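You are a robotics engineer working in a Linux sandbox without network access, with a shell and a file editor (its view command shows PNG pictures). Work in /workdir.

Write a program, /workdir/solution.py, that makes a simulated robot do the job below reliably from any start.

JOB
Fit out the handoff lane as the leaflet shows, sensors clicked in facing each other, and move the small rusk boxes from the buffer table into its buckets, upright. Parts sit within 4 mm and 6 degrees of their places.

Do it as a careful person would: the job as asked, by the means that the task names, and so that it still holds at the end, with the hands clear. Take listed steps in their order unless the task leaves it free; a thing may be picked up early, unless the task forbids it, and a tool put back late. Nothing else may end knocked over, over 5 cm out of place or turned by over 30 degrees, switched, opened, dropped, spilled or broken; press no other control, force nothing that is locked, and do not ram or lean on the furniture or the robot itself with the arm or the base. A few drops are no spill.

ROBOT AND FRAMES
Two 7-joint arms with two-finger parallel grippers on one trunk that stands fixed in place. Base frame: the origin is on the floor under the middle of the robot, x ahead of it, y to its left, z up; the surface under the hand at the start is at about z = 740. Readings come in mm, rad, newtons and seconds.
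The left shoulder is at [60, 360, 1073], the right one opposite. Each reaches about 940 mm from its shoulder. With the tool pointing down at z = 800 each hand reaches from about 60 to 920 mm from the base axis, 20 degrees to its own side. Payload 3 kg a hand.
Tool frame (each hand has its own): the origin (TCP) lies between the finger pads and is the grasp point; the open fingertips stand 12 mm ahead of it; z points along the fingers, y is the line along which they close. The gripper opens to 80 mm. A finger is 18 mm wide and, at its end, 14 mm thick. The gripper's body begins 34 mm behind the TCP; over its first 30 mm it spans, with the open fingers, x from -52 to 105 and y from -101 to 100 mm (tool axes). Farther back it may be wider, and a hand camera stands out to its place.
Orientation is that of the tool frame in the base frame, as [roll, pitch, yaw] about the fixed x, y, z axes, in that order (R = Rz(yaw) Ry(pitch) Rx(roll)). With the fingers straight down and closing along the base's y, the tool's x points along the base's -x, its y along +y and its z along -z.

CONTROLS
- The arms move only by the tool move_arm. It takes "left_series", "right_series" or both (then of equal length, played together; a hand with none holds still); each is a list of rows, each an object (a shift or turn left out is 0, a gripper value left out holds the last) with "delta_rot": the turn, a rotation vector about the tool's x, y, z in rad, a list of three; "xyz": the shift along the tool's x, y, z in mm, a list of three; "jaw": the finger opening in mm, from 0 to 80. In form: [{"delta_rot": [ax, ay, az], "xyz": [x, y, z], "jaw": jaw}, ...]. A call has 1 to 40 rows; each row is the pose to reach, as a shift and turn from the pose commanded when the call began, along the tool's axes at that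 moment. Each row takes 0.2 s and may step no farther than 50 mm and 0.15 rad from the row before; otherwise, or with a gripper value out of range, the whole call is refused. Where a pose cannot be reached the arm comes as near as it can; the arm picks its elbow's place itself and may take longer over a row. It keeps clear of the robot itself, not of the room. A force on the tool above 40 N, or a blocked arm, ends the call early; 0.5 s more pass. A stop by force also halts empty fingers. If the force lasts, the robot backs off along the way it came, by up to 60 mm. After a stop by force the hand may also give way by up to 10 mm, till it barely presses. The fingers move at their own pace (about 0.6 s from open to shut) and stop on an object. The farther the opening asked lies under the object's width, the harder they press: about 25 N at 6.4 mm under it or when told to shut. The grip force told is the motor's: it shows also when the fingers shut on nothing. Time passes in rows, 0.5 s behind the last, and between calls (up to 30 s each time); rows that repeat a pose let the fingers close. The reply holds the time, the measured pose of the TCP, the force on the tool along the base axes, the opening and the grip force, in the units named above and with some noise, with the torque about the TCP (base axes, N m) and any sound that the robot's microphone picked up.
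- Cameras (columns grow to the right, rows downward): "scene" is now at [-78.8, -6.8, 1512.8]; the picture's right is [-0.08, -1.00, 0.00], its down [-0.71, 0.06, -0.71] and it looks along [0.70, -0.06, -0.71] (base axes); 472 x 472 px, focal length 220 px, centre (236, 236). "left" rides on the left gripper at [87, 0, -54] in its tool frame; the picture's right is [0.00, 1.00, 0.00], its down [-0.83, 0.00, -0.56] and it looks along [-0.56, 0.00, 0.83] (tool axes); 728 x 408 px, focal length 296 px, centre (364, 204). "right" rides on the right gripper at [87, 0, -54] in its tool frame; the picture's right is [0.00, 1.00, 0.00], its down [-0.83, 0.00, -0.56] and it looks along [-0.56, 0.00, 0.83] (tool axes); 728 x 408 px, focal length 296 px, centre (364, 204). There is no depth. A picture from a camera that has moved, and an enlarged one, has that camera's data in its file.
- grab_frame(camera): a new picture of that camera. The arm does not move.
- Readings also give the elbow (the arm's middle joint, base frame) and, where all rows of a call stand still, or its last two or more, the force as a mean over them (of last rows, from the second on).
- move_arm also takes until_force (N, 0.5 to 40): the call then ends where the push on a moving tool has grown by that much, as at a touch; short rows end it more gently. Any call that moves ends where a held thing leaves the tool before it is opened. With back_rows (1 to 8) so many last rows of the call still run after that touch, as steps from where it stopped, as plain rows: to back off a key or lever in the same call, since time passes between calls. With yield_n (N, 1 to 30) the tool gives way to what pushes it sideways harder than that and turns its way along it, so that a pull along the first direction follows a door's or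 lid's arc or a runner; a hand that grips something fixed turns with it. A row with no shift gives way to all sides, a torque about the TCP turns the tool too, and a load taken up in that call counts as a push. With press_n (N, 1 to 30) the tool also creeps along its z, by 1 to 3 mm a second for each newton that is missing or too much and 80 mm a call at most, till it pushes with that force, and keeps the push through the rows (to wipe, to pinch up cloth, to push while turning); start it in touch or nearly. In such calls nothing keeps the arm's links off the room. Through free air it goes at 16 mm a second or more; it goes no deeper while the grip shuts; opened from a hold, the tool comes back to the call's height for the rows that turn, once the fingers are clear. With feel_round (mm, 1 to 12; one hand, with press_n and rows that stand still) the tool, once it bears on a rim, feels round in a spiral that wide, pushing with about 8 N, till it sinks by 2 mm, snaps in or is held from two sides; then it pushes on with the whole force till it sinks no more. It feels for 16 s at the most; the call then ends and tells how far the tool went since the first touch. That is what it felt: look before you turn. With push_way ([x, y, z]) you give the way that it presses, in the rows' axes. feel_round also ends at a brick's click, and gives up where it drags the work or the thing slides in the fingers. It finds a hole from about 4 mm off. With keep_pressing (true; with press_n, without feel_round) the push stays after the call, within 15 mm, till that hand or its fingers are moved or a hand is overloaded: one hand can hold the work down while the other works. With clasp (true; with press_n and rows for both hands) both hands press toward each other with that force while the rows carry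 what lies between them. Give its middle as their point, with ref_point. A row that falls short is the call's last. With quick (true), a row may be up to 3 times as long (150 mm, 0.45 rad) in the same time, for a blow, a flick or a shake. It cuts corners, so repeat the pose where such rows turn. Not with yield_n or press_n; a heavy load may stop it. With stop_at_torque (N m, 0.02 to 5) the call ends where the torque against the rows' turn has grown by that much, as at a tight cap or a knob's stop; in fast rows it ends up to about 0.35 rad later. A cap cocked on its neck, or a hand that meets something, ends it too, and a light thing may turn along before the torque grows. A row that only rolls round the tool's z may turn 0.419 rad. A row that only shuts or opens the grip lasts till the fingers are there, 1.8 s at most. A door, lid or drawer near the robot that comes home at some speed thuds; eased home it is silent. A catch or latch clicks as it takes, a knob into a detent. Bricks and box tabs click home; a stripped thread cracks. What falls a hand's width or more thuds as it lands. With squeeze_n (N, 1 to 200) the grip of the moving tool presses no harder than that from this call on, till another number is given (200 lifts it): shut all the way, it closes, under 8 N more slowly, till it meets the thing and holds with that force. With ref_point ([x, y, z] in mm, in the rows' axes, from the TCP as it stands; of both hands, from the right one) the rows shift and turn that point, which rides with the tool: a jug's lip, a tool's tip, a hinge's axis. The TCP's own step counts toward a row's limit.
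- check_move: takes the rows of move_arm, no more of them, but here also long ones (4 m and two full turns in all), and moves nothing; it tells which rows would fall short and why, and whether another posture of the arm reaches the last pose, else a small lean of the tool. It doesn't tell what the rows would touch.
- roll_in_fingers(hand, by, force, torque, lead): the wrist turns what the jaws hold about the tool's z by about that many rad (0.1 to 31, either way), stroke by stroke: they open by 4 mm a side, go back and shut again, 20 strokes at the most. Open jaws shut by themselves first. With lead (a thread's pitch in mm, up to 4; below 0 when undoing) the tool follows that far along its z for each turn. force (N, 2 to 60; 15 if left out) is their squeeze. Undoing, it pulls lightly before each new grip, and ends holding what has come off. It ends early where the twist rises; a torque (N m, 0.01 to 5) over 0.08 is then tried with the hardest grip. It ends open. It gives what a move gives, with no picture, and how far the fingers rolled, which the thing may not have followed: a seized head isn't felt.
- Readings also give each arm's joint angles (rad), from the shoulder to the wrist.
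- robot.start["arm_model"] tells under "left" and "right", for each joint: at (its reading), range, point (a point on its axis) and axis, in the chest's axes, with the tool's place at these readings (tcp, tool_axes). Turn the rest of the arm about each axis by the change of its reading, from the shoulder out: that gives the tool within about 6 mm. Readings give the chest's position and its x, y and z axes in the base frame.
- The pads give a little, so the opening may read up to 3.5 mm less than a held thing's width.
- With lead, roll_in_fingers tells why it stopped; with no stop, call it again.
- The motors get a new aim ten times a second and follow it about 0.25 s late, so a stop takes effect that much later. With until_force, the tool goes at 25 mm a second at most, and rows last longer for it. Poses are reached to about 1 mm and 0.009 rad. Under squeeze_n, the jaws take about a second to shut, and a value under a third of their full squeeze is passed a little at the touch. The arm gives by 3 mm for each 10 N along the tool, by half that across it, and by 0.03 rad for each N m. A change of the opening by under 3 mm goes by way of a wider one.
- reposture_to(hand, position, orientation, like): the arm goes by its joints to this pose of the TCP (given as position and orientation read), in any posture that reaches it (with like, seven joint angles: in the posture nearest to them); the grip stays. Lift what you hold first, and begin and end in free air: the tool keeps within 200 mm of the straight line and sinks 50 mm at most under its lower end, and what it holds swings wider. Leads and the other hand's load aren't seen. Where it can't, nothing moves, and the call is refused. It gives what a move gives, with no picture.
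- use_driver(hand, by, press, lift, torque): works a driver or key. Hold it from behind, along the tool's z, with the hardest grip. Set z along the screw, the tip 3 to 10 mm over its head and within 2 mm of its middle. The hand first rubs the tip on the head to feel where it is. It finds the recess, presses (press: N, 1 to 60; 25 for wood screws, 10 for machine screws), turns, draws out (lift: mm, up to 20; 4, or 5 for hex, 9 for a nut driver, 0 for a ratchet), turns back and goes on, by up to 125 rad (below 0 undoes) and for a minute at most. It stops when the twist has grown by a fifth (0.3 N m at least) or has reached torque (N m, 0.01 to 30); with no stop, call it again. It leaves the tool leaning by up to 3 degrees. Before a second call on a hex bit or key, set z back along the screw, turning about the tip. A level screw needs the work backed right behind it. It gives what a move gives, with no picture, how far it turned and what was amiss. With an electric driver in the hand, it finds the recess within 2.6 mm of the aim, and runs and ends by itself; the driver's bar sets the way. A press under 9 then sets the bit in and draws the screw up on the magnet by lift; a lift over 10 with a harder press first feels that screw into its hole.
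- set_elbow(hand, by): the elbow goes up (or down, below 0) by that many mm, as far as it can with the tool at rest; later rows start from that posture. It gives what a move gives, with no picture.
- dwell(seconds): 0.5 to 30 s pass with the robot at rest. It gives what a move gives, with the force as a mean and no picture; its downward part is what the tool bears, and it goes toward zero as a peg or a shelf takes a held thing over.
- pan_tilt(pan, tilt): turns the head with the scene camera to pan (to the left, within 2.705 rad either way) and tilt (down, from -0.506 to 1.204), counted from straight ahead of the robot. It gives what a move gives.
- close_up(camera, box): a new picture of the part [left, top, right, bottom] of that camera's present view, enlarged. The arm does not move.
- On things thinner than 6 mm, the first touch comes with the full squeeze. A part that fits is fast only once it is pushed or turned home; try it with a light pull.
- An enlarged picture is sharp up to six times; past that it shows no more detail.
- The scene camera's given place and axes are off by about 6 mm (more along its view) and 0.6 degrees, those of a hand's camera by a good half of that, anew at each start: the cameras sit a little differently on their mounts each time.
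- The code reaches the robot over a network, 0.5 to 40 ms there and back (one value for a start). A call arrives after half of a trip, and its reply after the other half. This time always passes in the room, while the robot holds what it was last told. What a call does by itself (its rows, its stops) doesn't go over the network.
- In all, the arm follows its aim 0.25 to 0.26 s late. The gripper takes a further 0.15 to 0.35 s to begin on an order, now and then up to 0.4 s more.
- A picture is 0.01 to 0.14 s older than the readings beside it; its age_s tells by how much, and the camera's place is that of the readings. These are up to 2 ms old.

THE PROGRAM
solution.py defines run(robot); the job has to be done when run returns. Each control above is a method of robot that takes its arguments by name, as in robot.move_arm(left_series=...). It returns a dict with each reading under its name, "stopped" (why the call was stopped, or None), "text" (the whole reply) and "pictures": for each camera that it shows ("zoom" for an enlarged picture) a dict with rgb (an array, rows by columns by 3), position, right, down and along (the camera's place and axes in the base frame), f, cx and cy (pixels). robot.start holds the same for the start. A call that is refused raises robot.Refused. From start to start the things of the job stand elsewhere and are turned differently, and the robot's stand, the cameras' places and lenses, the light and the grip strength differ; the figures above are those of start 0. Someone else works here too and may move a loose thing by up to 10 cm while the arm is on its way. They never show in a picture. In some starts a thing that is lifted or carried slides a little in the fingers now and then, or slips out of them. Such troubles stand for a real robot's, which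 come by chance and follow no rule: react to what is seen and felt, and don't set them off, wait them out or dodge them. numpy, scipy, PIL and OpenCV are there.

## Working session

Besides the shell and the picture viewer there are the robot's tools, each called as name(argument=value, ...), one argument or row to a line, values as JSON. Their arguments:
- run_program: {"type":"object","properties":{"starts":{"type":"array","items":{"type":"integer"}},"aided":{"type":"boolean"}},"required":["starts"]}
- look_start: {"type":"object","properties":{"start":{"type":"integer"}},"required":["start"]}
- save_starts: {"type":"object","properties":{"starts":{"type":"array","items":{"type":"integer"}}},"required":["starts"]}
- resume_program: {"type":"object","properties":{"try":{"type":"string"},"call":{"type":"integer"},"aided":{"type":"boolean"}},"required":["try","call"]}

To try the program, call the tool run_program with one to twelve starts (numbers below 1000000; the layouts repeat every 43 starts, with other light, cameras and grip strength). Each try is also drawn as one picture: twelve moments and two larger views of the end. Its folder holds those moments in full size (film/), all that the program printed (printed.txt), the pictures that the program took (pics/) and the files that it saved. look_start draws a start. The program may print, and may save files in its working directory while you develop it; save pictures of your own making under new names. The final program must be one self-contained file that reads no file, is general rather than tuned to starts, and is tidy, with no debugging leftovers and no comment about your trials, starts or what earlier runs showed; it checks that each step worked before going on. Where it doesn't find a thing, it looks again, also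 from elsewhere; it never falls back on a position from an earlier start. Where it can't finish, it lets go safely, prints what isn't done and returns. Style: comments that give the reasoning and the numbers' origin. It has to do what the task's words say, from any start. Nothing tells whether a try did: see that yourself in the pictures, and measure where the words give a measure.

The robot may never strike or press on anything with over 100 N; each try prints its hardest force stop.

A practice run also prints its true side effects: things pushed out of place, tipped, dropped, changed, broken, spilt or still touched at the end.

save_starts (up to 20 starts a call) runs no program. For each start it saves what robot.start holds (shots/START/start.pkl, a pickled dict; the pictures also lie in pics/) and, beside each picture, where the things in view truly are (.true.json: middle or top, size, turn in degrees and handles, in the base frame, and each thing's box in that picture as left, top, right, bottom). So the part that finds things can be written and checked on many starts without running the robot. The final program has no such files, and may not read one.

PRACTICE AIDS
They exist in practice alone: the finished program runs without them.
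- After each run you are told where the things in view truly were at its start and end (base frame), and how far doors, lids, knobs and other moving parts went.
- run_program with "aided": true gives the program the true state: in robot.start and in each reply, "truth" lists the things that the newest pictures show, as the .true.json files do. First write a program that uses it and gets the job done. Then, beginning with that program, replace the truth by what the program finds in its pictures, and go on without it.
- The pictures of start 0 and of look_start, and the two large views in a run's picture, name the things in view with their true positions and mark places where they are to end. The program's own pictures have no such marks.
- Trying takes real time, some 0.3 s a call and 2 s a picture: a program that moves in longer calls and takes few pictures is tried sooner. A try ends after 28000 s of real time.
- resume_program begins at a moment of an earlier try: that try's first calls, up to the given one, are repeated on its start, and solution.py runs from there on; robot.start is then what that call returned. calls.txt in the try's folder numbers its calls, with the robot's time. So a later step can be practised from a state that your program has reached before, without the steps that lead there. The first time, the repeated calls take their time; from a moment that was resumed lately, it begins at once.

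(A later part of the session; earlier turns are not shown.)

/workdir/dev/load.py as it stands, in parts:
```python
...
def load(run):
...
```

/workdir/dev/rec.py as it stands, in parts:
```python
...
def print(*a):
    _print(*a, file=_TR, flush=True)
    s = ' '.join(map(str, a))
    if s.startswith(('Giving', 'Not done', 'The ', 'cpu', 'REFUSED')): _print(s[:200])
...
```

run_program(
  starts=[43,44,45,46,47,48,49,50,51,52,53,54],
)

```text
start 43: the program ran to its end; ended at 554 s after 252 calls; force stops 0; side effects: none; picture: runs/018_start43/film.png
truly, at the start (base frame, mm): lane bucket middle [649.0, -264.0, 756.0], turned 75.0 degrees; lane bucket middle [464.0, -180.0, 756.0], turned 56.0 degrees; lane bucket middle [563.0, -510.0, 756.0], turned -156.0 degrees; lane bucket middle [840.0, -252.0, 756.0], turned 95.0 degrees; guide rail middle [622.0, -387.0, 750.0], turned -93.0 degrees; guide rail middle [645.0, -430.0, 750.0], turned -89.0 degrees; small rusk box middle [782.0, 330.0, 817.0], turned -91.0 degrees; small rusk box middle [532.0, 396.0, 817.0], turned 149.0 degrees; small rusk box middle [609.0, 384.0, 817.0], turned -96.0 degrees; small rusk box middle [631.0, 233.0, 817.0], turned 43.0 degrees; small rusk box middle [776.0, 397.0, 817.0], turned -91.0 degrees; small rusk box middle [707.0, 245.0, 817.0], turned -92.0 degrees; small rusk box middle [628.0, 309.0, 817.0], turned -93.0 degrees; small rusk box middle [706.0, 322.0, 817.0], turned 42.0 degrees; small rusk box middle [538.0, 295.0, 817.0], turned -67.0 degrees; small rusk box middle [706.0, 392.0, 817.0], turned -87.0 degrees
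truly, at the end (base frame, mm): lane bucket middle [548.0, 0.0, 796.0], turned 90.0 degrees; lane bucket middle [782.0, 1.0, 796.0], turned -90.0 degrees; lane bucket middle [626.0, 0.0, 796.0], turned -90.0 degrees; lane bucket middle [704.0, 0.0, 796.0], turned 90.0 degrees; guide rail middle [374.0, 72.0, 750.0], turned -45.0 degrees; guide rail middle [645.0, -430.0, 750.0], turned -89.0 degrees; small rusk box middle [782.0, 330.0, 817.0], turned -91.0 degrees; small rusk box middle [532.0, 396.0, 817.0], turned 149.0 degrees; small rusk box middle [609.0, 384.0, 817.0], turned -96.0 degrees; small rusk box middle [631.0, 233.0, 817.0], turned 43.0 degrees; small rusk box middle [776.0, 397.0, 817.0], turned -91.0 degrees; small rusk box middle [707.0, 245.0, 817.0], turned -92.0 degrees; small rusk box middle [628.0, 309.0, 817.0], turned -93.0 degrees; small rusk box middle [706.0, 322.0, 817.0], turned 42.0 degrees; small rusk box middle [538.0, 295.0, 817.0], turned -67.0 degrees; small rusk box middle [706.0, 392.0, 817.0], turned -87.0 degrees
REFUSED move_arm row 1 steps farther than a row can; nothing moved
Giving up: row 1 steps farther than a row can; nothing moved
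Not done: left rail, right rail, eye, reflector, right box of row 1, left box of row 1, middle box of row 1, right box of row 2, left box of row 2, middle box of row 2, right box of row 3, left box of
cpu 133 wall 1123

start 44: the program ran to its end; ended at 2222 s after 947 calls; force stops 0; side effects: wh box4 broken; wh box10 broken; picture: runs/018_start44/film.png
truly, at the start (base frame, mm): lane bucket middle [570.0, -132.0, 756.0], turned -84.0 degrees; lane bucket middle [426.0, 1.0, 756.0], turned -82.0 degrees; lane bucket middle [726.0, -188.0, 756.0], turned -90.0 degrees; lane bucket middle [827.0, -150.0, 756.0], turned -81.0 degrees; guide rail middle [536.0, -251.0, 750.0], turned -96.0 degrees; guide rail middle [594.0, -402.0, 750.0], turned -91.0 degrees; small rusk box middle [797.0, 397.0, 817.0], turned -87.0 degrees; small rusk box middle [543.0, 492.0, 817.0], turned -76.0 degrees; small rusk box middle [616.0, 474.0, 817.0], turned -84.0 degrees; small rusk box middle [639.0, 348.0, 817.0], turned -85.0 degrees; small rusk box middle [787.0, 496.0, 817.0], turned -87.0 degrees; small rusk box middle [705.0, 328.0, 817.0], turned -87.0 degrees; small rusk box middle [618.0, 410.0, 817.0], turned -99.0 degrees; small rusk box middle [719.0, 429.0, 817.0], turned 177.0 degrees; small rusk box middle [531.0, 421.0, 817.0], turned -82.0 degrees; small rusk box middle [698.0, 492.0, 817.0], turned -82.0 degrees
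truly, at the end (base frame, mm): lane bucket middle [626.0, 101.0, 796.0], turned -90.0 degrees; lane bucket middle [782.0, 100.0, 796.0], turned 90.0 degrees; lane bucket middle [548.0, 100.0, 796.0], turned -90.0 degrees; lane bucket middle [704.0, 100.0, 796.0], turned -90.0 degrees; guide rail middle [665.0, 187.0, 824.0], turned 90.0 degrees; guide rail middle [665.0, 13.0, 824.0], turned 90.0 degrees; small rusk box middle [705.0, 59.0, 828.0], turned -90.0 degrees; small rusk box middle [625.0, 59.0, 828.0], turned -90.0 degrees; small rusk box middle [548.0, 59.0, 828.0], turned 90.0 degrees; small rusk box middle [782.0, 58.0, 828.0], turned 90.0 degrees; small rusk box middle [548.0, 142.0, 828.0], turned -90.0 degrees; small rusk box middle [704.0, 142.0, 828.0], turned -89.0 degrees; small rusk box middle [548.0, 102.0, 828.0], turned 90.0 degrees; small rusk box middle [703.0, 98.0, 828.0], turned 90.0 degrees; small rusk box middle [626.0, 99.0, 828.0], turned -89.0 degrees; small rusk box middle [783.0, 141.0, 828.0], turned -91.0 degrees
The lane is fitted out and filled.
cpu 671 wall 3513

start 45: the program ran to its end; ended at 1697 s after 784 calls; force stops 0; side effects: wh box4 broken; wh box6 broken; picture: runs/018_start45/film.png
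truly, at the start (base frame, mm): lane bucket middle [514.0, -278.0, 756.0], turned -39.0 degrees; lane bucket middle [642.0, -295.0, 756.0], turned -84.0 degrees; lane bucket middle [739.0, -308.0, 756.0], turned -89.0 degrees; lane bucket middle [819.0, -310.0, 756.0], turned -95.0 degrees; guide rail middle [556.0, -416.0, 750.0], turned -93.0 degrees; guide rail middle [605.0, -556.0, 750.0], turned 46.0 degrees; small rusk box middle [785.0, 273.0, 817.0], turned -67.0 degrees; small rusk box middle [555.0, 338.0, 817.0], turned 124.0 degrees; small rusk box middle [634.0, 362.0, 817.0], turned 178.0 degrees; small rusk box middle [637.0, 171.0, 817.0], turned -95.0 degrees; small rusk box middle [771.0, 358.0, 817.0], turned 89.0 degrees; small rusk box middle [712.0, 191.0, 817.0], turned -137.0 degrees; small rusk box middle [632.0, 269.0, 817.0], turned 68.0 degrees; small rusk box middle [711.0, 281.0, 817.0], turned -81.0 degrees; small rusk box middle [527.0, 259.0, 817.0], turned -91.0 degrees; small rusk box middle [706.0, 342.0, 817.0], turned -87.0 degrees
truly, at the end (base frame, mm): lane bucket middle [626.0, -50.0, 796.0], turned -90.0 degrees; lane bucket middle [548.0, -50.0, 796.0], turned 90.0 degrees; lane bucket middle [782.0, -49.0, 796.0], turned 90.0 degrees; lane bucket middle [704.0, -50.0, 796.0], turned -90.0 degrees; guide rail middle [665.0, -137.0, 824.0], turned -90.0 degrees; guide rail middle [664.0, 37.0, 824.0], turned 90.0 degrees; small rusk box middle [625.0, -52.0, 828.0], turned -90.0 degrees; small rusk box middle [704.0, -51.0, 828.0], turned 90.0 degrees; small rusk box middle [783.0, -90.0, 828.0], turned -90.0 degrees; small rusk box middle [626.0, -11.0, 828.0], turned -90.0 degrees; small rusk box middle [548.0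, -8.0, 828.0], turned 90.0 degrees; small rusk box middle [705.0, -9.0, 828.0], turned -90.0 degrees; small rusk box middle [627.0, -92.0, 828.0], turned 90.0 degrees; small rusk box middle [548.0, -51.0, 828.0], turned -90.0 degrees; small rusk box middle [705.0, -92.0, 828.0], turned -90.0 degrees; small rusk box middle [548.0, -92.0, 828.0], turned 90.0 degrees
The lane is fitted out and filled.
cpu 423 wall 2772

start 46: the program ran to its end; ended at 419 s after 211 calls; force stops 0; side effects: wh bucket0 is still touched; picture: runs/018_start46/film.png
truly, at the start (base frame, mm): lane bucket middle [401.0, -64.0, 756.0], turned 118.0 degrees; lane bucket middle [528.0, -219.0, 756.0], turned 169.0 degrees; lane bucket middle [796.0, -200.0, 756.0], turned -75.0 degrees; lane bucket middle [653.0, -97.0, 756.0], turned 179.0 degrees; guide rail middle [557.0, -482.0, 750.0], turned -70.0 degrees; guide rail middle [644.0, -368.0, 750.0], turned -87.0 degrees; small rusk box middle [791.0, 394.0, 817.0], turned 48.0 degrees; small rusk box middle [550.0, 487.0, 817.0], turned -77.0 degrees; small rusk box middle [624.0, 444.0, 817.0], turned -89.0 degrees; small rusk box middle [627.0, 266.0, 817.0], turned -143.0 degrees; small rusk box middle [765.0, 483.0, 817.0], turned -80.0 degrees; small rusk box middle [717.0, 290.0, 817.0], turned -91.0 degrees; small rusk box middle [610.0, 380.0, 817.0], turned -68.0 degrees; small rusk box middle [688.0, 372.0, 817.0], turned -72.0 degrees; small rusk box middle [535.0, 359.0, 817.0], turned -85.0 degrees; small rusk box middle [696.0, 450.0, 817.0], turned -92.0 degrees
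truly, at the end (base frame, mm): lane bucket middle [490.0, 40.0, 852.0], turned 73.0 degrees; lane bucket middle [782.0, 50.0, 796.0], turned -90.0 degrees; lane bucket middle [626.0, 51.0, 796.0], turned -90.0 degrees; lane bucket middle [704.0, 50.0, 796.0], turned 90.0 degrees; guide rail middle [557.0, -482.0, 750.0], turned -70.0 degrees; guide rail middle [644.0, -368.0, 750.0], turned -87.0 degrees; small rusk box middle [791.0, 394.0, 817.0], turned 48.0 degrees; small rusk box middle [550.0, 487.0, 817.0], turned -77.0 degrees; small rusk box middle [624.0, 444.0, 817.0], turned -89.0 degrees; small rusk box middle [627.0, 266.0, 817.0], turned -143.0 degrees; small rusk box middle [765.0, 483.0, 817.0], turned -80.0 degrees; small rusk box middle [717.0, 290.0, 817.0], turned -91.0 degrees; small rusk box middle [610.0, 380.0, 817.0], turned -68.0 degrees; small rusk box middle [688.0, 372.0, 817.0], turned -72.0 degrees; small rusk box middle [535.0, 359.0, 817.0], turned -85.0 degrees; small rusk box middle [696.0, 450.0, 817.0], turned -92.0 degrees
Giving up: too many setbacks
The right hand is not clear: the right hand fell short
Not done: bucket 4, left rail, right rail, eye, reflector, right box of row 1, left box of row 1, middle box of row 1, right box of row 2, left box of row 2, middle box of row 2, right box of row 3, l
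cpu 117 wall 935

start 47: the program ran to its end; ended at 1829 s after 850 calls; force stops 0; side effects: none; picture: runs/018_start47/film.png
truly, at the start (base frame, mm): lane bucket middle [483.0, -256.0, 756.0], turned 35.0 degrees; lane bucket middle [780.0, -555.0, 756.0], turned 177.0 degrees; lane bucket middle [704.0, -195.0, 756.0], turned -23.0 degrees; lane bucket middle [884.0, -256.0, 756.0], turned -68.0 degrees; guide rail middle [495.0, -366.0, 750.0], turned -98.0 degrees; guide rail middle [695.0, -430.0, 750.0], turned -89.0 degrees; small rusk box middle [819.0, 322.0, 817.0], turned 101.0 degrees; small rusk box middle [578.0, 389.0, 817.0], turned 83.0 degrees; small rusk box middle [689.0, 397.0, 817.0], turned -99.0 degrees; small rusk box middle [670.0, 223.0, 817.0], turned -95.0 degrees; small rusk box middle [833.0, 395.0, 817.0], turned -170.0 degrees; small rusk box middle [765.0, 237.0, 817.0], turned -95.0 degrees; small rusk box middle [668.0, 325.0, 817.0], turned -105.0 degrees; small rusk box middle [742.0, 305.0, 817.0], turned 32.0 degrees; small rusk box middle [581.0, 300.0, 817.0], turned -90.0 degrees; small rusk box middle [756.0, 392.0, 817.0], turned -87.0 degrees
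truly, at the end (base frame, mm): lane bucket middle [832.0, 0.0, 796.0], turned -90.0 degrees; lane bucket middle [754.0, 0.0, 796.0], turned -90.0 degrees; lane bucket middle [598.0, 0.0, 796.0], turned -90.0 degrees; lane bucket middle [676.0, 0.0, 796.0], turned -90.0 degrees; guide rail middle [715.0, -87.0, 824.0], turned 90.0 degrees; guide rail middle [715.0, 87.0, 824.0], turned 90.0 degrees; small rusk box middle [754.0, -41.0, 828.0], turned 89.0 degrees; small rusk box middle [676.0, -40.0, 828.0], turned 90.0 degrees; small rusk box middle [832.0, 40.0, 828.0], turned 90.0 degrees; small rusk box middle [833.0, -42.0, 828.0], turned -90.0 degrees; small rusk box middle [833.0, -1.0, 828.0], turned -90.0 degrees; small rusk box middle [755.0, 1.0, 828.0], turned -90.0 degrees; small rusk box middle [754.0, 42.0, 828.0], turned -90.0 degrees; small rusk box middle [598.0, 0.0, 828.0], turned 90.0 degrees; small rusk box middle [599.0, 42.0, 828.0], turned -90.0 degrees; small rusk box middle [599.0, -41.0, 828.0], turned -90.0 degrees
The lane is fitted out and filled.
cpu 397 wall 2925

start 48: the program ran to its end; ended at 697 s after 328 calls; force stops 0; side effects: wh eye is still touched; picture: runs/018_start48/film.png
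truly, at the start (base frame, mm): lane bucket middle [477.0, -235.0, 756.0], turned 26.0 degrees; lane bucket middle [664.0, -223.0, 756.0], turned -106.0 degrees; lane bucket middle [765.0, -230.0, 756.0], turned -92.0 degrees; lane bucket middle [871.0, -209.0, 756.0], turned -100.0 degrees; guide rail middle [595.0, -98.0, 750.0], turned -89.0 degrees; guide rail middle [706.0, -340.0, 750.0], turned 86.0 degrees; small rusk box middle [821.0, 347.0, 817.0], turned -168.0 degrees; small rusk box middle [613.0, 450.0, 817.0], turned -91.0 degrees; small rusk box middle [684.0, 430.0, 817.0], turned -42.0 degrees; small rusk box middle [686.0, 270.0, 817.0], turned -95.0 degrees; small rusk box middle [848.0, 454.0, 817.0], turned 26.0 degrees; small rusk box middle [753.0, 304.0, 817.0], turned -89.0 degrees; small rusk box middle [674.0, 356.0, 817.0], turned 75.0 degrees; small rusk box middle [758.0, 361.0, 817.0], turned -90.0 degrees; small rusk box middle [592.0, 361.0, 817.0], turned -121.0 degrees; small rusk box middle [759.0, 419.0, 817.0], turned -83.0 degrees
truly, at the end (base frame, mm): lane bucket middle [832.0, 50.0, 796.0], turned -90.0 degrees; lane bucket middle [754.0, 50.0, 796.0], turned -90.0 degrees; lane bucket middle [676.0, 50.0, 796.0], turned -90.0 degrees; lane bucket middle [598.0, 50.0, 796.0], turned -90.0 degrees; guide rail middle [715.0, -37.0, 824.0], turned 90.0 degrees; guide rail middle [715.0, 137.0, 824.0], turned 90.0 degrees; small rusk box middle [821.0, 347.0, 817.0], turned -168.0 degrees; small rusk box middle [613.0, 450.0, 817.0], turned -91.0 degrees; small rusk box middle [684.0, 430.0, 817.0], turned -42.0 degrees; small rusk box middle [686.0, 270.0, 817.0], turned -95.0 degrees; small rusk box middle [848.0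, 454.0, 817.0], turned 26.0 degrees; small rusk box middle [753.0, 304.0, 817.0], turned -89.0 degrees; small rusk box middle [674.0, 356.0, 817.0], turned 75.0 degrees; small rusk box middle [758.0, 361.0, 817.0], turned -90.0 degrees; small rusk box middle [592.0, 361.0, 817.0], turned -121.0 degrees; small rusk box middle [759.0, 419.0, 817.0], turned -83.0 degrees
Giving up: too many setbacks
The right hand is not clear: no free way for the right hand
Not done: eye, reflector, right box of row 1, left box of row 1, middle box of row 1, right box of row 2, left box of row 2, middle box of row 2, right box of row 3, left box of row 3, middle box of r
cpu 163 wall 1372

start 49: the program ran to its end; ended at 741 s after 359 calls; force stops 0; side effects: wh eye is still touched; picture: runs/018_start49/film.png
truly, at the start (base frame, mm): lane bucket middle [400.0, -240.0, 756.0], turned -156.0 degrees; lane bucket middle [613.0, -279.0, 756.0], turned -95.0 degrees; lane bucket middle [667.0, -151.0, 756.0], turned 11.0 degrees; lane bucket middle [744.0, -255.0, 756.0], turned -165.0 degrees; guide rail middle [627.0, -382.0, 750.0], turned -87.0 degrees; guide rail middle [639.0, -464.0, 750.0], turned -89.0 degrees; small rusk box middle [776.0, 329.0, 817.0], turned -78.0 degrees; small rusk box middle [542.0, 380.0, 817.0], turned -70.0 degrees; small rusk box middle [627.0, 375.0, 817.0], turned -79.0 degrees; small rusk box middle [627.0, 216.0, 817.0], turned -169.0 degrees; small rusk box middle [785.0, 394.0, 817.0], turned -85.0 degrees; small rusk box middle [699.0, 221.0, 817.0], turned -88.0 degrees; small rusk box middle [617.0, 300.0, 817.0], turned 87.0 degrees; small rusk box middle [694.0, 296.0, 817.0], turned -93.0 degrees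; small rusk box middle [534.0, 290.0, 817.0], turned -88.0 degrees; small rusk box middle [705.0, 395.0, 817.0], turned -88.0 degrees
truly, at the end (base frame, mm): lane bucket middle [704.0, 0.0, 796.0], turned 90.0 degrees; lane bucket middle [626.0, 0.0, 796.0], turned -90.0 degrees; lane bucket middle [548.0, 0.0, 796.0], turned 90.0 degrees; lane bucket middle [782.0, 1.0, 796.0], turned 90.0 degrees; guide rail middle [666.0, -87.0, 824.0], turned -90.0 degrees; guide rail middle [665.0, 87.0, 824.0], turned -90.0 degrees; small rusk box middle [776.0, 329.0, 817.0], turned -78.0 degrees; small rusk box middle [542.0, 380.0, 817.0], turned -70.0 degrees; small rusk box middle [627.0, 375.0, 817.0], turned -79.0 degrees; small rusk box middle [375.0, 71.0, 777.0], turned 45.0 degrees; small rusk box middle [785.0, 394.0, 817.0], turned -85.0 degrees; small rusk box middle [699.0, 221.0, 817.0], turned -88.0 degrees; small rusk box middle [617.0, 300.0, 817.0], turned 87.0 degrees; small rusk box middle [694.0, 296.0, 817.0], turned -93.0 degrees; small rusk box middle [534.0, 290.0, 817.0], turned -88.0 degrees; small rusk box middle [705.0, 395.0, 817.0], turned -88.0 degrees
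Giving up: too many setbacks
The right hand is not clear: the right hand fell short
Not done: eye, reflector, right box of row 1, left box of row 1, middle box of row 1, right box of row 2, left box of row 2, middle box of row 2, right box of row 3, left box of row 3, middle box of r
cpu 187 wall 1379

start 50: the program ran to its end; ended at 2202 s after 969 calls; force stops 0; side effects: none; picture: runs/018_start50/film.png
truly, at the start (base frame, mm): lane bucket middle [549.0, -82.0, 756.0], turned 159.0 degrees; lane bucket middle [716.0, -135.0, 756.0], turned -112.0 degrees; lane bucket middle [822.0, -112.0, 756.0], turned 97.0 degrees; lane bucket middle [910.0, -138.0, 756.0], turned -92.0 degrees; guide rail middle [666.0, -277.0, 750.0], turned -98.0 degrees; guide rail middle [734.0, -337.0, 750.0], turned -90.0 degrees; small rusk box middle [866.0, 399.0, 817.0], turned -2.0 degrees; small rusk box middle [658.0, 482.0, 817.0], turned -20.0 degrees; small rusk box middle [724.0, 494.0, 817.0], turned -89.0 degrees; small rusk box middle [730.0, 342.0, 817.0], turned 42.0 degrees; small rusk box middle [891.0, 487.0, 817.0], turned -93.0 degrees; small rusk box middle [824.0, 329.0, 817.0], turned -93.0 degrees; small rusk box middle [725.0, 411.0, 817.0], turned -90.0 degrees; small rusk box middle [801.0, 444.0, 817.0], turned -82.0 degrees; small rusk box middle [646.0, 410.0, 817.0], turned -112.0 degrees; small rusk box middle [800.0, 521.0, 817.0], turned -29.0 degrees
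truly, at the end (base frame, mm): lane bucket middle [882.0, 100.0, 796.0], turned 90.0 degrees; lane bucket middle [804.0, 100.0, 796.0], turned -90.0 degrees; lane bucket middle [726.0, 100.0, 796.0], turned 90.0 degrees; lane bucket middle [648.0, 100.0, 796.0], turned -90.0 degrees; guide rail middle [765.0, 186.0, 824.0], turned 90.0 degrees; guide rail middle [765.0, 13.0, 824.0], turned 90.0 degrees; small rusk box middle [648.0, 142.0, 828.0], turned -90.0 degrees; small rusk box middle [804.0, 99.0, 828.0], turned -90.0 degrees; small rusk box middle [647.0, 59.0, 828.0], turned -91.0 degrees; small rusk box middle [727.0, 141.0, 828.0], turned 90.0 degrees; small rusk box middle [882.0, 101.0, 828.0], turned -91.0 degrees; small rusk box middle [648.0, 102.0, 828.0], turned -90.0 degrees; small rusk box middle [803.0, 141.0, 828.0], turned -90.0 degrees; small rusk box middle [727.0, 58.0, 828.0], turned 90.0 degrees; small rusk box middle [727.0, 99.0, 828.0], turned 90.0 degrees; small rusk box middle [882.0, 59.0, 828.0], turned -90.0 degrees
The lane is fitted out and filled.
cpu 561 wall 3445

start 51: the program ran to its end; ended at 936 s after 345 calls; force stops 0; side effects: none; picture: runs/018_start51/film.png
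truly, at the start (base frame, mm): lane bucket middle [446.0, -212.0, 756.0], turned -42.0 degrees; lane bucket middle [608.0, -210.0, 756.0], turned 100.0 degrees; lane bucket middle [715.0, -168.0, 756.0], turned -82.0 degrees; lane bucket middle [823.0, -234.0, 756.0], turned -66.0 degrees; guide rail middle [462.0, -375.0, 750.0], turned 94.0 degrees; guide rail middle [731.0, -391.0, 750.0], turned -175.0 degrees; small rusk box middle [771.0, 295.0, 817.0], turned 10.0 degrees; small rusk box middle [550.0, 382.0, 817.0], turned -13.0 degrees; small rusk box middle [617.0, 400.0, 817.0], turned -95.0 degrees; small rusk box middle [620.0, 222.0, 817.0], turned -84.0 degrees; small rusk box middle [785.0, 363.0, 817.0], turned -88.0 degrees; small rusk box middle [722.0, 221.0, 817.0], turned -93.0 degrees; small rusk box middle [620.0, 340.0, 817.0], turned -93.0 degrees; small rusk box middle [695.0, 293.0, 817.0], turned -18.0 degrees; small rusk box middle [554.0, 302.0, 817.0], turned -90.0 degrees; small rusk box middle [701.0, 363.0, 817.0], turned 91.0 degrees
truly, at the end (base frame, mm): lane bucket middle [782.0, 0.0, 796.0], turned 90.0 degrees; lane bucket middle [626.0, 0.0, 796.0], turned 90.0 degrees; lane bucket middle [745.0, -150.0, 791.0], turned -63.0 degrees; lane bucket middle [704.0, 0.0, 796.0], turned -90.0 degrees; guide rail middle [462.0, -375.0, 750.0], turned 94.0 degrees; guide rail middle [285.0, 329.0, 750.0], turned -135.0 degrees; small rusk box middle [771.0, 295.0, 817.0], turned 10.0 degrees; small rusk box middle [550.0, 382.0, 817.0], turned -13.0 degrees; small rusk box middle [617.0, 400.0, 817.0], turned -95.0 degrees; small rusk box middle [620.0, 222.0, 817.0], turned -84.0 degrees; small rusk box middle [785.0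, 363.0, 817.0], turned -88.0 degrees; small rusk box middle [722.0, 221.0, 817.0], turned -93.0 degrees; small rusk box middle [620.0, 340.0, 817.0], turned -93.0 degrees; small rusk box middle [695.0, 293.0, 817.0], turned -18.0 degrees; small rusk box middle [554.0, 302.0, 817.0], turned -90.0 degrees; small rusk box middle [701.0, 363.0, 817.0], turned 91.0 degrees
Giving up: too many setbacks
Not done: bucket 4, left rail, right rail, eye, reflector, right box of row 1, left box of row 1, middle box of row 1, right box of row 2, left box of row 2, middle box of row 2, right box of row 3, l
cpu 425 wall 2029

start 52: the program ran to its end; ended at 1128 s after 389 calls; force stops 0; side effects: none; picture: runs/018_start52/film.png
truly, at the start (base frame, mm): lane bucket middle [489.0, -281.0, 756.0], turned 127.0 degrees; lane bucket middle [637.0, -224.0, 756.0], turned -93.0 degrees; lane bucket middle [725.0, -254.0, 756.0], turned -90.0 degrees; lane bucket middle [814.0, -235.0, 756.0], turned -104.0 degrees; guide rail middle [527.0, -511.0, 750.0], turned 82.0 degrees; guide rail middle [568.0, -448.0, 750.0], turned -92.0 degrees; small rusk box middle [776.0, 321.0, 817.0], turned -96.0 degrees; small rusk box middle [557.0, 414.0, 817.0], turned 3.0 degrees; small rusk box middle [637.0, 378.0, 817.0], turned -93.0 degrees; small rusk box middle [637.0, 243.0, 817.0], turned -86.0 degrees; small rusk box middle [802.0, 401.0, 817.0], turned -94.0 degrees; small rusk box middle [713.0, 221.0, 817.0], turned -136.0 degrees; small rusk box middle [633.0, 307.0, 817.0], turned -87.0 degrees; small rusk box middle [698.0, 322.0, 817.0], turned -90.0 degrees; small rusk box middle [538.0, 314.0, 817.0], turned -79.0 degrees; small rusk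 box middle [721.0, 386.0, 817.0], turned -100.0 degrees
truly, at the end (base frame, mm): lane bucket middle [704.0, 0.0, 796.0], turned 90.0 degrees; lane bucket middle [782.0, 0.0, 796.0], turned 90.0 degrees; lane bucket middle [626.0, 0.0, 796.0], turned -90.0 degrees; lane bucket middle [548.0, 0.0, 796.0], turned -89.0 degrees; guide rail middle [665.0, 88.0, 824.0], turned -90.0 degrees; guide rail middle [666.0, -87.0, 824.0], turned -90.0 degrees; small rusk box middle [776.0, 321.0, 817.0], turned -96.0 degrees; small rusk box middle [557.0, 414.0, 817.0], turned 3.0 degrees; small rusk box middle [637.0, 378.0, 817.0], turned -93.0 degrees; small rusk box middle [374.0, 220.0, 777.0], turned 135.0 degrees; small rusk box middle [802.0, 401.0, 817.0], turned -94.0 degrees; small rusk box middle [713.0, 221.0, 817.0], turned -136.0 degrees; small rusk box middle [633.0, 307.0, 817.0], turned -87.0 degrees; small rusk box middle [698.0, 322.0, 817.0], turned -90.0 degrees; small rusk box middle [538.0, 314.0, 817.0], turned -79.0 degrees; small rusk box middle [721.0, 386.0, 817.0], turned -100.0 degrees
Giving up: too many setbacks
Not done: eye, reflector, right box of row 1, left box of row 1, middle box of row 1, right box of row 2, left box of row 2, middle box of row 2, right box of row 3, left box of row 3, middle box of r
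cpu 485 wall 2273

start 53: the program ran to its end; ended at 1545 s after 676 calls; force stops 0; side effects: wh box1 is still touched; picture: runs/018_start53/film.png
truly, at the start (base frame, mm): lane bucket middle [548.0, -309.0, 756.0], turned -161.0 degrees; lane bucket middle [689.0, -322.0, 756.0], turned 96.0 degrees; lane bucket middle [786.0, -296.0, 756.0], turned -87.0 degrees; lane bucket middle [874.0, -309.0, 756.0], turned -94.0 degrees; guide rail middle [639.0, -429.0, 750.0], turned -87.0 degrees; guide rail middle [712.0, -496.0, 750.0], turned -91.0 degrees; small rusk box middle [848.0, 237.0, 817.0], turned -96.0 degrees; small rusk box middle [600.0, 339.0, 817.0], turned -45.0 degrees; small rusk box middle [679.0, 351.0, 817.0], turned 122.0 degrees; small rusk box middle [664.0, 198.0, 817.0], turned -132.0 degrees; small rusk box middle [844.0, 312.0, 817.0], turned -94.0 degrees; small rusk box middle [754.0, 180.0, 817.0], turned -69.0 degrees; small rusk box middle [673.0, 274.0, 817.0], turned -93.0 degrees; small rusk box middle [770.0, 276.0, 817.0], turned -95.0 degrees; small rusk box middle [578.0, 253.0, 817.0], turned 18.0 degrees; small rusk box middle [760.0, 337.0, 817.0], turned -91.0 degrees
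truly, at the end (base frame, mm): lane bucket middle [598.0, -49.0, 796.0], turned -90.0 degrees; lane bucket middle [676.0, -50.0, 796.0], turned -90.0 degrees; lane bucket middle [754.0, -50.0, 796.0], turned -90.0 degrees; lane bucket middle [833.0, -50.0, 796.0], turned -90.0 degrees; guide rail middle [715.0, 37.0, 824.0], turned -90.0 degrees; guide rail middle [715.0, -136.0, 824.0], turned -90.0 degrees; small rusk box middle [848.0, 237.0, 817.0], turned -96.0 degrees; small rusk box middle [368.0, -98.0, 858.0], turned -127.0 degrees; small rusk box middle [760.0, 90.0, 777.0], turned 171.0 degrees; small rusk box middle [832.0, -91.0, 828.0], turned 90.0 degrees; small rusk box middle [425.0, 20.0, 777.0], turned 90.0 degrees; small rusk box middle [426.0, 170.0, 764.0], turned 0.0 degrees; small rusk box middle [770.0, 276.0, 817.0], turned -95.0 degrees; small rusk box middle [833.0, -49.0, 828.0], turned -90.0 degrees; small rusk box middle [754.0, -91.0, 828.0], turned -90.0 degrees; small rusk box middle [832.0, -9.0, 828.0], turned 90.0 degrees
Giving up: too many setbacks
The left hand is not clear: the left hand fell short
Not done: left box of row 2, middle box of row 2, right box of row 3, left box of row 3, middle box of row 3, right box of row 4, left box of row 4, middle box of row 4
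cpu 414 wall 2621

start 54: the program ran to its end; ended at 1778 s after 576 calls; force stops 0; side effects: none; picture: runs/018_start54/film.png
truly, at the start (base frame, mm): lane bucket middle [438.0, -260.0, 756.0], turned -97.0 degrees; lane bucket middle [597.0, -357.0, 756.0], turned 52.0 degrees; lane bucket middle [706.0, -426.0, 756.0], turned 90.0 degrees; lane bucket middle [805.0, -363.0, 756.0], turned -83.0 degrees; guide rail middle [433.0, -481.0, 750.0], turned -96.0 degrees; guide rail middle [616.0, -625.0, 750.0], turned -124.0 degrees; small rusk box middle [799.0, 207.0, 817.0], turned -81.0 degrees; small rusk box middle [555.0, 289.0, 817.0], turned -98.0 degrees; small rusk box middle [627.0, 278.0, 817.0], turned -87.0 degrees; small rusk box middle [622.0, 120.0, 817.0], turned -95.0 degrees; small rusk box middle [785.0, 282.0, 817.0], turned -94.0 degrees; small rusk box middle [691.0, 144.0, 817.0], turned -98.0 degrees; small rusk box middle [616.0, 202.0, 817.0], turned -164.0 degrees; small rusk box middle [726.0, 204.0, 817.0], turned -88.0 degrees; small rusk box middle [535.0, 206.0, 817.0], turned -85.0 degrees; small rusk box middle [698.0, 309.0, 817.0], turned 11.0 degrees
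truly, at the end (base frame, mm): lane bucket middle [704.0, -100.0, 796.0], turned -90.0 degrees; lane bucket middle [782.0, -100.0, 796.0], turned -90.0 degrees; lane bucket middle [626.0, -100.0, 796.0], turned -89.0 degrees; lane bucket middle [548.0, -100.0, 796.0], turned -90.0 degrees; guide rail middle [665.0, -187.0, 824.0], turned 90.0 degrees; guide rail middle [665.0, -13.0, 824.0], turned -90.0 degrees; small rusk box middle [799.0, 207.0, 817.0], turned -81.0 degrees; small rusk box middle [555.0, 289.0, 817.0], turned -98.0 degrees; small rusk box middle [627.0, 278.0, 817.0], turned -87.0 degrees; small rusk box middle [622.0, 120.0, 817.0], turned -95.0 degrees; small rusk box middle [785.0, 282.0, 817.0], turned -94.0 degrees; small rusk box middle [691.0, 144.0, 817.0], turned -98.0 degrees; small rusk box middle [616.0, 202.0, 817.0], turned -164.0 degrees; small rusk box middle [726.0, 204.0, 817.0], turned -88.0 degrees; small rusk box middle [535.0, 206.0, 817.0], turned -85.0 degrees; small rusk box middle [698.0, 309.0, 817.0], turned 11.0 degrees
Giving up: too many setbacks
Not done: eye, reflector, right box of row 1, left box of row 1, middle box of row 1, right box of row 2, left box of row 2, middle box of row 2, right box of row 3, left box of row 3, middle box of r
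cpu 801 wall 3087
```

```bash
cd /workdir; cat > dev/tr.sh <<'E'
#!/bin/bash
# tr.sh run [from-line-pattern]: short trace
grep -E '==|Setback|CHAOS|\?\?|Giving|Traceback|Error|review lost' runs/$1/trace.txt | sed -E 's/ +/ /g; s/\.00//g; s/\[ /[/g' | cut -c1-${2:-150}
E
chmod +x dev/tr.sh; dev/tr.sh 018_start45; ls runs/018_start45
```

```text
[70] == bucket 1 right bucket from [74 -259 740] to [117 0 780] cost 4.9 w 4 lean 15 [0 -63 30]
[78] CHAOS drop bucket [-4 -322 893]
Setback: the bucket has slipped out
[81] ?? search -108 -258 ['bucket']
 [95] ?? bucket at [-12 -260 790] up [-0.01 -0 1]
[95] == bucket 1 right bucket from [-12 -260 773] to [117 0 780] cost 4.9 w 4 lean 14 [0 -63 30]
[116] == bucket 2 right bucket from [155 -262 740] to [39 0 780] cost 1.6 w 4 lean 0 [27 0 27]
[139] == bucket 3 left bucket from [-151 -229 741] to [-39 0 780] cost 1.9 w 4 lean 7 [-27 -5 27]
[158] == bucket 4 right bucket from [-23 -246 740] to [-117 0 780] cost 2.1 w 4 lean 15 [27 0 27]
[176] == left rail right rail from [-61 -507 740] to [0 87 814] cost 2.9 w 16 lean 7 [0 0 23]
[194] == right rail right rail from [-110 -366 741] to [0 -87 814] cost 2.9 w 16 lean 15 [0 0 23]
[230] == eye right eye from [19 -136 741] to [-117 122 807] cost 8.7 w 22 lean 38 [1 -12 54]
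[253] == reflector right reflector from [67 -551 741] to [-117 -122 807] cost 1.9 w 36 lean 15 [0 0 44]
[260] CHAOS drop reflector [32 -473 865]
Setback: the reflector has slipped out
[263] ?? search -15 -354 ['reflector']
 [274] ?? reflector LOST
[274] ?? search 50 -480 ['reflector']
 [288] ?? reflector at [67 -542 759] up [0.52 -0.86 0.01]
[288] == reflector right reflector from [47 -509 758] to [-290 70 740] cost 10.4 w 15 lean 22 [0 8 44]
[307] == reflector right reflector from [-291 72 740] to [-117 -122 807] cost 1.9 w 36 lean 15 [0 0 44]
[329] == right box of row 1 right yellow box from [-28 221 780] to [117 -42 791] cost 1.1 w 40 lean 8 [10 0 65]
[336] CHAOS drop yellow box [-18 185 935]
Setback: the yellow box has slipped out
[339] ?? search 54 70 ['yellow box']
 [353] ?? yellow box at [14 130 781] up [0.05 -0.72 0.69]
[353] == right box of row 1 left yellow box from [-31 412 780] to [117 -42 791] cost 2.9 w 40 lean 22 [18 0 69]
[373] == left box of row 1 left yellow box from [123 252 781] to [117 42 791] cost 3.7 w 40 lean 7 [-24 0 69]
[392] == middle box of row 1 right blue box from [-120 239 780] to [117 0 791] cost 6.1 w 40 lean 8 [-10 0 72]
[410] == right box of row 2 right blue box from [-136 309 780] to [39 -42 791] cost 0.5 w 40 lean 0 [-5 0 65]
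[428] == left box of row 2 left red box from [48 241 781] to [39 42 791] cost 0.2 w 40 lean 0 [0 0 65]
[448] == middle box of row 2 left red box from [-108 388 781] to [39 0 791] cost 3.0 w 48 lean 7 [0 0 75]
[466] == right box of row 3 left red box from [-32 318 780] to [-39 -42 791] cost 0.5 w 40 lean 7 [0 0 65]
[473] CHAOS drop red box [-34 304 935]
Setback: the red box has slipped out
[476] ?? search -38 186 ['red box']
 [490] ?? red box at [-34 294 817] up [0 0 1]
[490] == right box of row 3 left red box from [-34 294 780] to [-39 -42 791] cost 0.5 w 40 lean 8 [0 0 65]
[509] == right box of row 3 left red box from [-38 -45 791] to [-39 -42 791] cost 0.3 w 40 lean 0 [0 0 65]
[525] == left box of row 3 left yellow box from [11 157 755] to [-39 42 791] cost 5.8 w 48 lean 6 [0 -20 72]
[544] == middle box of row 3 left blue box from [120 322 780] to [-39 0 791] cost 3.6 w 48 lean 0 [0 -6 75]
[563] == right box of row 4 left yellow box from [41 392 780] to [-117 -42 791] cost 6.9 w 48 lean 8 [0 -20 72]
[570] CHAOS drop yellow box [-73 57 960]
Setback: the yellow box has slipped out
[573] ?? search -113 -28 ['yellow box']
 [583] review lost rail [0 87 824]
 [587] ?? yellow box LOST
[587] ?? search -230 40 ['yellow box']
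 [601] ?? yellow box at [-308 91 760] up [0.98 0.22 0]
[601] == left rail left rail from [1 77 813] to [-370 -60 740] cost 18.3 w 16 lean 0 [-111 0 23]
[619] == left rail left rail from [-370 -61 740] to [0 87 814] cost 8.3 w 16 lean 7 [90 0 20]
[640] == right box of row 4 right yellow box from [-345 83 760] to [-117 -42 791] cost 6.4 w 48 lean 37 [0 -20 72]
Setback: the yellow box is not in the fingers as it was
[659] ?? search -289 70 ['yellow box']
 [674] ?? yellow box at [-290 70 778] up [-0.01 0 1]
[674] == right box of row 4 right yellow box from [-290 70 740] to [-117 -42 791] cost 0.8 w 40 lean 7 [0 0 65]
[690] == left box of row 4 left blue box from [107 407 780] to [-117 42 791] cost 0.3 w 40 lean 0 [0 0 65]
[698] CHAOS drop blue box [40 297 954]
Setback: the blue box has slipped out
[701] ?? search -27 187 ['blue box']
 [715] ?? blue box at [30 242 797] up [0.10 -1 -0]
[715] == middle box of row 3 left blue box from [-38 -3 791] to [-39 0 791] cost 3.9 w 48 lean 0 [0 0 75]
Setback: the fingers did not close on the blue box
[722] ?? search -40 -3 ['blue box']
 [736] ?? blue box at [-39 -2 829] up [-0 -0 1]
[736] == left box of row 4 left blue box from [26 279 797] to [-117 42 791] cost 6.5 w 48 lean 38 [0 -20 72]
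[755] == middle box of row 4 left red box from [46 331 780] to [-117 0 791] cost 2.6 w 48 lean 0 [0 0 75]
calls.txt
film
film.png
log.pkl
map.pkl
pics
printed.txt
snaps.pkl
solution.py
trace.txt
```

```bash
cd /workdir; dev/tr.sh 018_start44 | sed -n '/box of row 1/,$p'
```

```text
[544] == right box of row 1 left yellow box from [-26 247 780] to [117 -42 791] cost 3.6 w 40 lean 8 [21 0 69]
[561] == left box of row 1 left yellow box from [33 391 780] to [117 42 791] cost 3.8 w 40 lean 0 [-21 0 75]
[581] == middle box of row 1 left blue box from [123 395 780] to [117 0 791] cost 6.1 w 40 lean 0 [-14 0 75]
Setback: the fingers did not close on the blue box
[590] ?? search 123 395 ['blue box']
 [604] ?? blue box at [122 395 818] up [0 0 1]
[604] == middle box of row 1 left blue box from [-119 229 780] to [117 0 791] cost 6.3 w 40 lean 7 [14 0 75]
[620] == right box of row 2 left blue box from [122 395 780] to [39 -42 791] cost 1.3 w 40 lean 8 [-5 0 65]
Setback: the fingers did not close on the blue box
[629] ?? search 122 395 ['blue box']
 [643] ?? blue box at [122 395 818] up [-0 -0 1]
[643] == right box of row 2 left blue box from [132 296 781] to [39 -42 791] cost 2.5 w 40 lean 7 [10 0 72]
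[663] == left box of row 2 left red box from [41 227 780] to [39 42 791] cost 0.2 w 40 lean 0 [0 0 65]
Setback: the red box has slipped out
[670] ?? search 41 229 ['red box']
 [684] ?? red box at [43 220 818] up [-0 0 1]
[684] == left box of row 2 left red box from [43 220 780] to [39 42 791] cost 0.2 w 40 lean 0 [0 0 65]
[703] == middle box of row 2 left red box from [55 329 780] to [39 0 791] cost 2.6 w 48 lean 0 [0 0 75]
[720] == right box of row 3 left red box from [-122 392 780] to [-39 -42 791] cost 1.9 w 40 lean 8 [18 0 69]
[738] == left box of row 3 left yellow box from [127 228 780] to [-39 42 791] cost 0.3 w 40 lean 0 [0 0 65]
[758] == middle box of row 3 left blue box from [-134 321 780] to [-39 0 791] cost 3.2 w 48 lean 0 [0 0 75]
[775] == right box of row 4 left yellow box from [-48 374 780] to [-117 -42 791] cost 3.0 w 48 lean 7 [0 0 75]
[792] == left box of row 4 left blue box from [123 397 779] to [-117 42 791] cost 3.0 w 40 lean 7 [10 0 65]
[799] CHAOS drop blue box [12 220 956]
Setback: the blue box has slipped out
[802] ?? search -67 111 ['blue box']
 [816] ?? blue box at [-7 207 818] up [-0 0 1]
[816] == left box of row 4 left blue box from [-7 207 780] to [-117 42 791] cost 0.4 w 40 lean 7 [0 0 65]
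Setback: the fingers did not close on the blue box
[823] ?? search -7 207 ['blue box']
 [838] ?? blue box at [-7 205 818] up [-0 0 1]
[838] == left box of row 4 left blue box from [-7 205 780] to [-117 42 791] cost 2.3 w 40 lean 15 [10 0 69]
[856] == middle box of row 4 left red box from [-46 310 780] to [-117 0 791] cost 3.0 w 48 lean 7 [0 0 75]
[863] CHAOS drop red box [-83 148 956]
Setback: the red box has slipped out
[866] ?? search -94 109 ['red box']
 [880] ?? red box at [-31 126 760] up [1 -0 -0.01]
[880] == middle box of row 4 left red box from [-69 126 761] to [-263 97 760] cost 19.1 w 75 lean 23 [24 10 38]
[899] == middle box of row 4 left red box from [-263 97 760] to [-290 70 740] cost 8.7 w 48 lean 45 [0 6 61]
[916] == middle box of row 4 right red box from [-290 70 740] to [-117 0 791] cost 2.8 w 48 lean 7 [0 0 75]
```

```bash
cd /workdir; for s in 47 50 53; do echo $s; dev/tr.sh 018_start$s | grep -A3 -E 'CHAOS drop .* box' | grep -v -E 'search|^--'; dev/tr.sh 018_start$s | grep -c 'box has slipped'; done; sed -n '/^\[466\] ==/,/^\[525\] ==/p' runs/018_start45/trace.txt | cut -c1-220
```

```text
47
[463] CHAOS drop yellow box [-232 67 919]
Setback: the yellow box has slipped out
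 [480] ?? yellow box at [-233 66 777] up [-0 0 1]
[581] CHAOS drop red box [29 272 934]
Setback: the red box has slipped out
 [598] ?? red box at [5 300 800] up [0.02 1 0]
[605] CHAOS drop red box [43 118 935]
Setback: the red box has slipped out
 [622] ?? red box at [45 125 778] up [-0 0 1]
[694] CHAOS drop yellow box [105 221 955]
Setback: the yellow box has slipped out
 [711] ?? yellow box at [97 214 818] up [-0 0 1]
4
50
[455] CHAOS drop yellow box [-16 341 1014]
Setback: the yellow box has slipped out
 [472] ?? yellow box at [-25 387 800] up [-0.18 0.98 -0.01]
[479] CHAOS drop yellow box [53 67 937]
Setback: the yellow box has slipped out
 [499] ?? yellow box at [39 3 820] up [-0 -1 -0]
[635] CHAOS drop red box [39 127 934]
Setback: the red box has slipped out
 [648] review lost reflector [-117 -122 845]
[691] CHAOS drop red box [46 75 999]
Setback: the red box has slipped out
 [708] ?? red box at [52 121 832] up [-0.01 0.61 -0.80]
[715] CHAOS drop red box [-101 370 978]
Setback: the red box has slipped out
 [732] ?? red box at [-102 365 817] up [-0 -0 1]
5
53
[334] CHAOS drop yellow box [33 206 943]
Setback: the yellow box has slipped out
 [351] ?? yellow box at [45 139 778] up [-0 0 -1]
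[421] CHAOS drop yellow box [-49 9 937]
Setback: the yellow box has slipped out
 [438] ?? yellow box at [-38 10 851] up [-0 -0 1]
[613] CHAOS drop red box [-34 80 967]
Setback: the red box has slipped out
 [630] ?? red box at [-37 0 821] up [0.01 -1 -0.01]
3
[466] == right box of row 3 left red box from [-32.00 318.00 780.00] to [-39.00 -42.00 791.00] cost 0.5 w 40 lean 7 [  0.00   0.00  65.00]
     [468] fit      yellow box ev 0.93 [ 0.54 -0.23 -0.12] [ 0.15 -0.38  2.34]
     [468] fit      red box ev 0.95 [ 0.00  0.27 -0.00] [-0.40  0.10 -2.01]
     [468] fit      red box ev 0.86 [-0.26  0.03 -0.21] [ 0.06 -0.40 -1.62]
     [470] {'until_force': 5.0} err [ 0.41 -0.63 -0.66] F [ 0.50  0.50 -0.10] jaw 64.0  
     [471] {} err [ 0.70  0.20  0.60] F [ 0.90 -0.20  1.60] jaw 35.3  
     [472] {'until_force': 15.0} err [-2.00  0.70  0.50] F [-0.60 -0.20 -1.10] jaw 35.5  z 800.6
[473] CHAOS drop red box [-34.00 304.00 935.00]
Setback: the red box has slipped out
[476] ?? search -38 186 ['red box']
     [490] examined red box  [-34.00 294.00 817.00] [ 0.00  0.00  1.00]
    [490] ?? red box at [-34.00 294.00 817.00] up [ 0.00  0.00  1.00]
[490] == right box of row 3 left red box from [-34.00 294.00 780.00] to [-39.00 -42.00 791.00] cost 0.5 w 40 lean 8 [  0.00   0.00  65.00]
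     [492] fit      yellow box ev 0.95 [ 0.03  0.14 -0.11] [ 0.33 -0.60 -1.13]
     [492] fit      red box ev 0.68 [ 0.41 -0.29  0.19] [-0.10 -0.24 10.40]
     [492] fit      red box ev 0.93 [ 0.27  0.17  0.10] [ 0.31 -0.27 -4.10]
     [494] {'until_force': 5.0} err [ 1.22 -0.79 -0.43] F [-0.80 -0.70 -0.10] jaw 64.2  
     [495] {} err [ 0.10 -0.00  0.20] F [ 0.10  0.20  0.90] jaw 35.3  
     [496] {'until_force': 15.0} err [ 0.10 -0.00  0.20] F [-0.60  0.30 -0.20] jaw 35.3  z 799.9
     [500] fit hand red box ev 0.93 [ 1.71 -0.09 -1.90] [  1.39 -10.65  -1.23]
     [500] fit hand red box ev 0.94 [ 1.78 -0.09 -1.98] [  1.33 -11.24  -1.44]
     [503] trim 2 [ 0.10 -0.23 -0.14] [ 0.49  1.33  5.09]
     [504] {'until_force': 10.0} err [ 0.70 -1.20  2.66] F [ 0.60  0.60  2.30] jaw 35.3 ['heard: crack'] z 792.6
     [506] {'until_force': 15.0} err [-0.50 -0.75 -0.50] F [-0.50 -0.20 -1.00] jaw 51.6  
     [509] fit      red box ev 0.69 [ 1.46 -3.31  0.42] [ 1.73  0.23  5.37]
[509] == right box of row 3 left red box from [-38.00 -45.00 791.00] to [-39.00 -42.00 791.00] cost 0.3 w 40 lean 0 [  0.00   0.00  65.00]
     [511] fit      red box ev 0.68 [-0.13  0.06  0.15] [-0.31 -0.46 -1.98]
     [513] {'until_force': 5.0} err [ 2.39  2.26  1.12] F [ 0.20 -1.00 -0.10] jaw 62.0  
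     [514] {} err [-0.00 -0.10 -0.50] F [ 0.30  0.20  0.70] jaw 35.5  
     [515] {'until_force': 15.0} err [-1.20 -0.40  0.20] F [ 0.60  0.20 -0.80] jaw 35.5  z 811.8
     [518] fit hand red box ev 0.64 [-0.35  1.29 -0.32] [-12.44   4.04   9.23]
     [518] fit hand red box ev 0.61 [ 0.24  1.28 -0.30] [-14.43  -4.91  10.98]
     [519] trim 0 [ 0.58 -0.02  0.07] [-2.11 -3.35  1.10]
     [520] {'until_force': 10.0} err [ 0.70 -0.00  1.87] F [ 1.50  0.90  3.70] jaw 35.5  z 791.9
     [522] {'until_force': 15.0} err [-0.40 -0.04  0.10] F [ 0.10  0.50 -0.60] jaw 59.2  
     [525] fit      red box ev 0.72 [ 1.01 -1.45  0.68] [-0.09  0.45  7.10]
[525] == left box of row 3 left yellow box from [  11.00  157.00  755.00] to [-39.00  42.00 791.00] cost 5.8 w 48 lean 6 [  0.00 -20.00  72.00]
```

```bash
cd /workdir; python - <<'E'
import pickle,glob,re,collections
for d in sorted(glob.glob('runs/01[1-8]_*')):
    try: L=pickle.load(open(d+'/log.pkl','rb'))
    except Exception: continue
    H=collections.Counter(); G=collections.defaultdict(list)
    for i,(n,kw,o) in enumerate(L):
        t=o.get('text','')
        side='left' if 'left_series' in kw else 'right'
        for l in t.split('\n'):
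            if l.startswith('heard'):
                H[l]+=1
                if 'crack' in l: print('   CRACK',d,i,{k:(len(v) if isinstance(v,list) else v) for k,v in kw.items()},o[side+'_grip_width'],o[side+'_grasp_force'],o[side+'_contact_force'])
        if n=='move_arm' and kw.get(side+'_series',[{}])[0].get('jaw')==0 and 28<o[side+'_grip_width']<50: G[side].append((o[side+'_grip_width'],o[side+'_grasp_force']))
    if G: print(d,dict(H),{k:sorted(set((round(a),round(b)) for a,b in v)) for k,v in G.items()})
E
```

```text
runs/013_start0 {} {'left': [(30, 25)]}
runs/014_start0 {} {'left': [(30, 25)]}
runs/015_start0 {'heard: snap': 2} {'left': [(30, 25), (39, 25), (47, 24)], 'right': [(39, 25)]}
runs/016_start0 {'heard: snap': 2, 'heard: thud': 1} {'left': [(30, 25), (39, 24), (39, 25), (46, 25), (47, 25)], 'right': [(39, 25)]}
runs/016_start8 {} {'right': [(29, 40)]}
runs/017_start6 {'heard: snap': 2, 'heard: thud': 1} {'right': [(36, 26), (39, 26)], 'left': [(39, 26)]}
   CRACK runs/018_start44 588 {'left_series': 1} 34.7 42.7 [-0.1, 0.7, -0.2]
   CRACK runs/018_start44 609 {'left_series': 1} 35.1 43.2 [0.4, 0.8, 0.0]
runs/018_start44 {'heard: thud': 2, 'heard: snap': 2, 'heard: crack': 2} {'right': [(29, 43), (36, 42), (46, 43)], 'left': [(35, 43), (35, 44), (37, 40), (37, 41), (37, 43), (38, 42), (38, 43), (44, 37), (44, 39), (46, 43)]}
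   CRACK runs/018_start45 504 {'left_series': 11, 'until_force': 10.0} 35.3 42.8 [0.6, 0.6, 2.3]
   CRACK runs/018_start45 697 {'left_series': 4, 'until_force': 15.0} 34.9 43.0 [-0.2, 0.2, 0.1]
runs/018_start45 {'heard: thud': 3, 'heard: snap': 2, 'heard: crack': 2, 'heard: pop': 1} {'right': [(35, 43), (36, 42), (37, 40), (37, 41), (38, 42), (38, 43), (46, 42)], 'left': [(35, 43), (36, 42), (36, 43), (38, 42), (38, 43), (43, 36), (43, 40), (44, 38), (45, 41), (46, 42), (46, 43)]}
runs/018_start47 {'heard: thud': 4, 'heard: snap': 2} {'right': [(36, 34), (38, 33), (39, 34), (46, 34)], 'left': [(38, 34), (39, 34), (46, 34)]}
runs/018_start49 {'heard: thud': 2} {'right': [(29, 44), (46, 43)]}
runs/018_start50 {'heard: thud': 3, 'heard: snap': 2} {'left': [(30, 20), (36, 20), (39, 20), (39, 21), (46, 19), (46, 20), (47, 20)], 'right': [(36, 19), (36, 20), (39, 20), (46, 20), (47, 20)]}
runs/018_start52 {} {'right': [(30, 34), (39, 34)], 'left': [(46, 34)]}
runs/018_start53 {'heard: thud': 1, 'heard: snap': 2} {'right': [(30, 24), (38, 24), (39, 23), (39, 24)], 'left': [(39, 24)]}
runs/018_start54 {'heard: thud': 2} {'right': [(29, 28)]}
```

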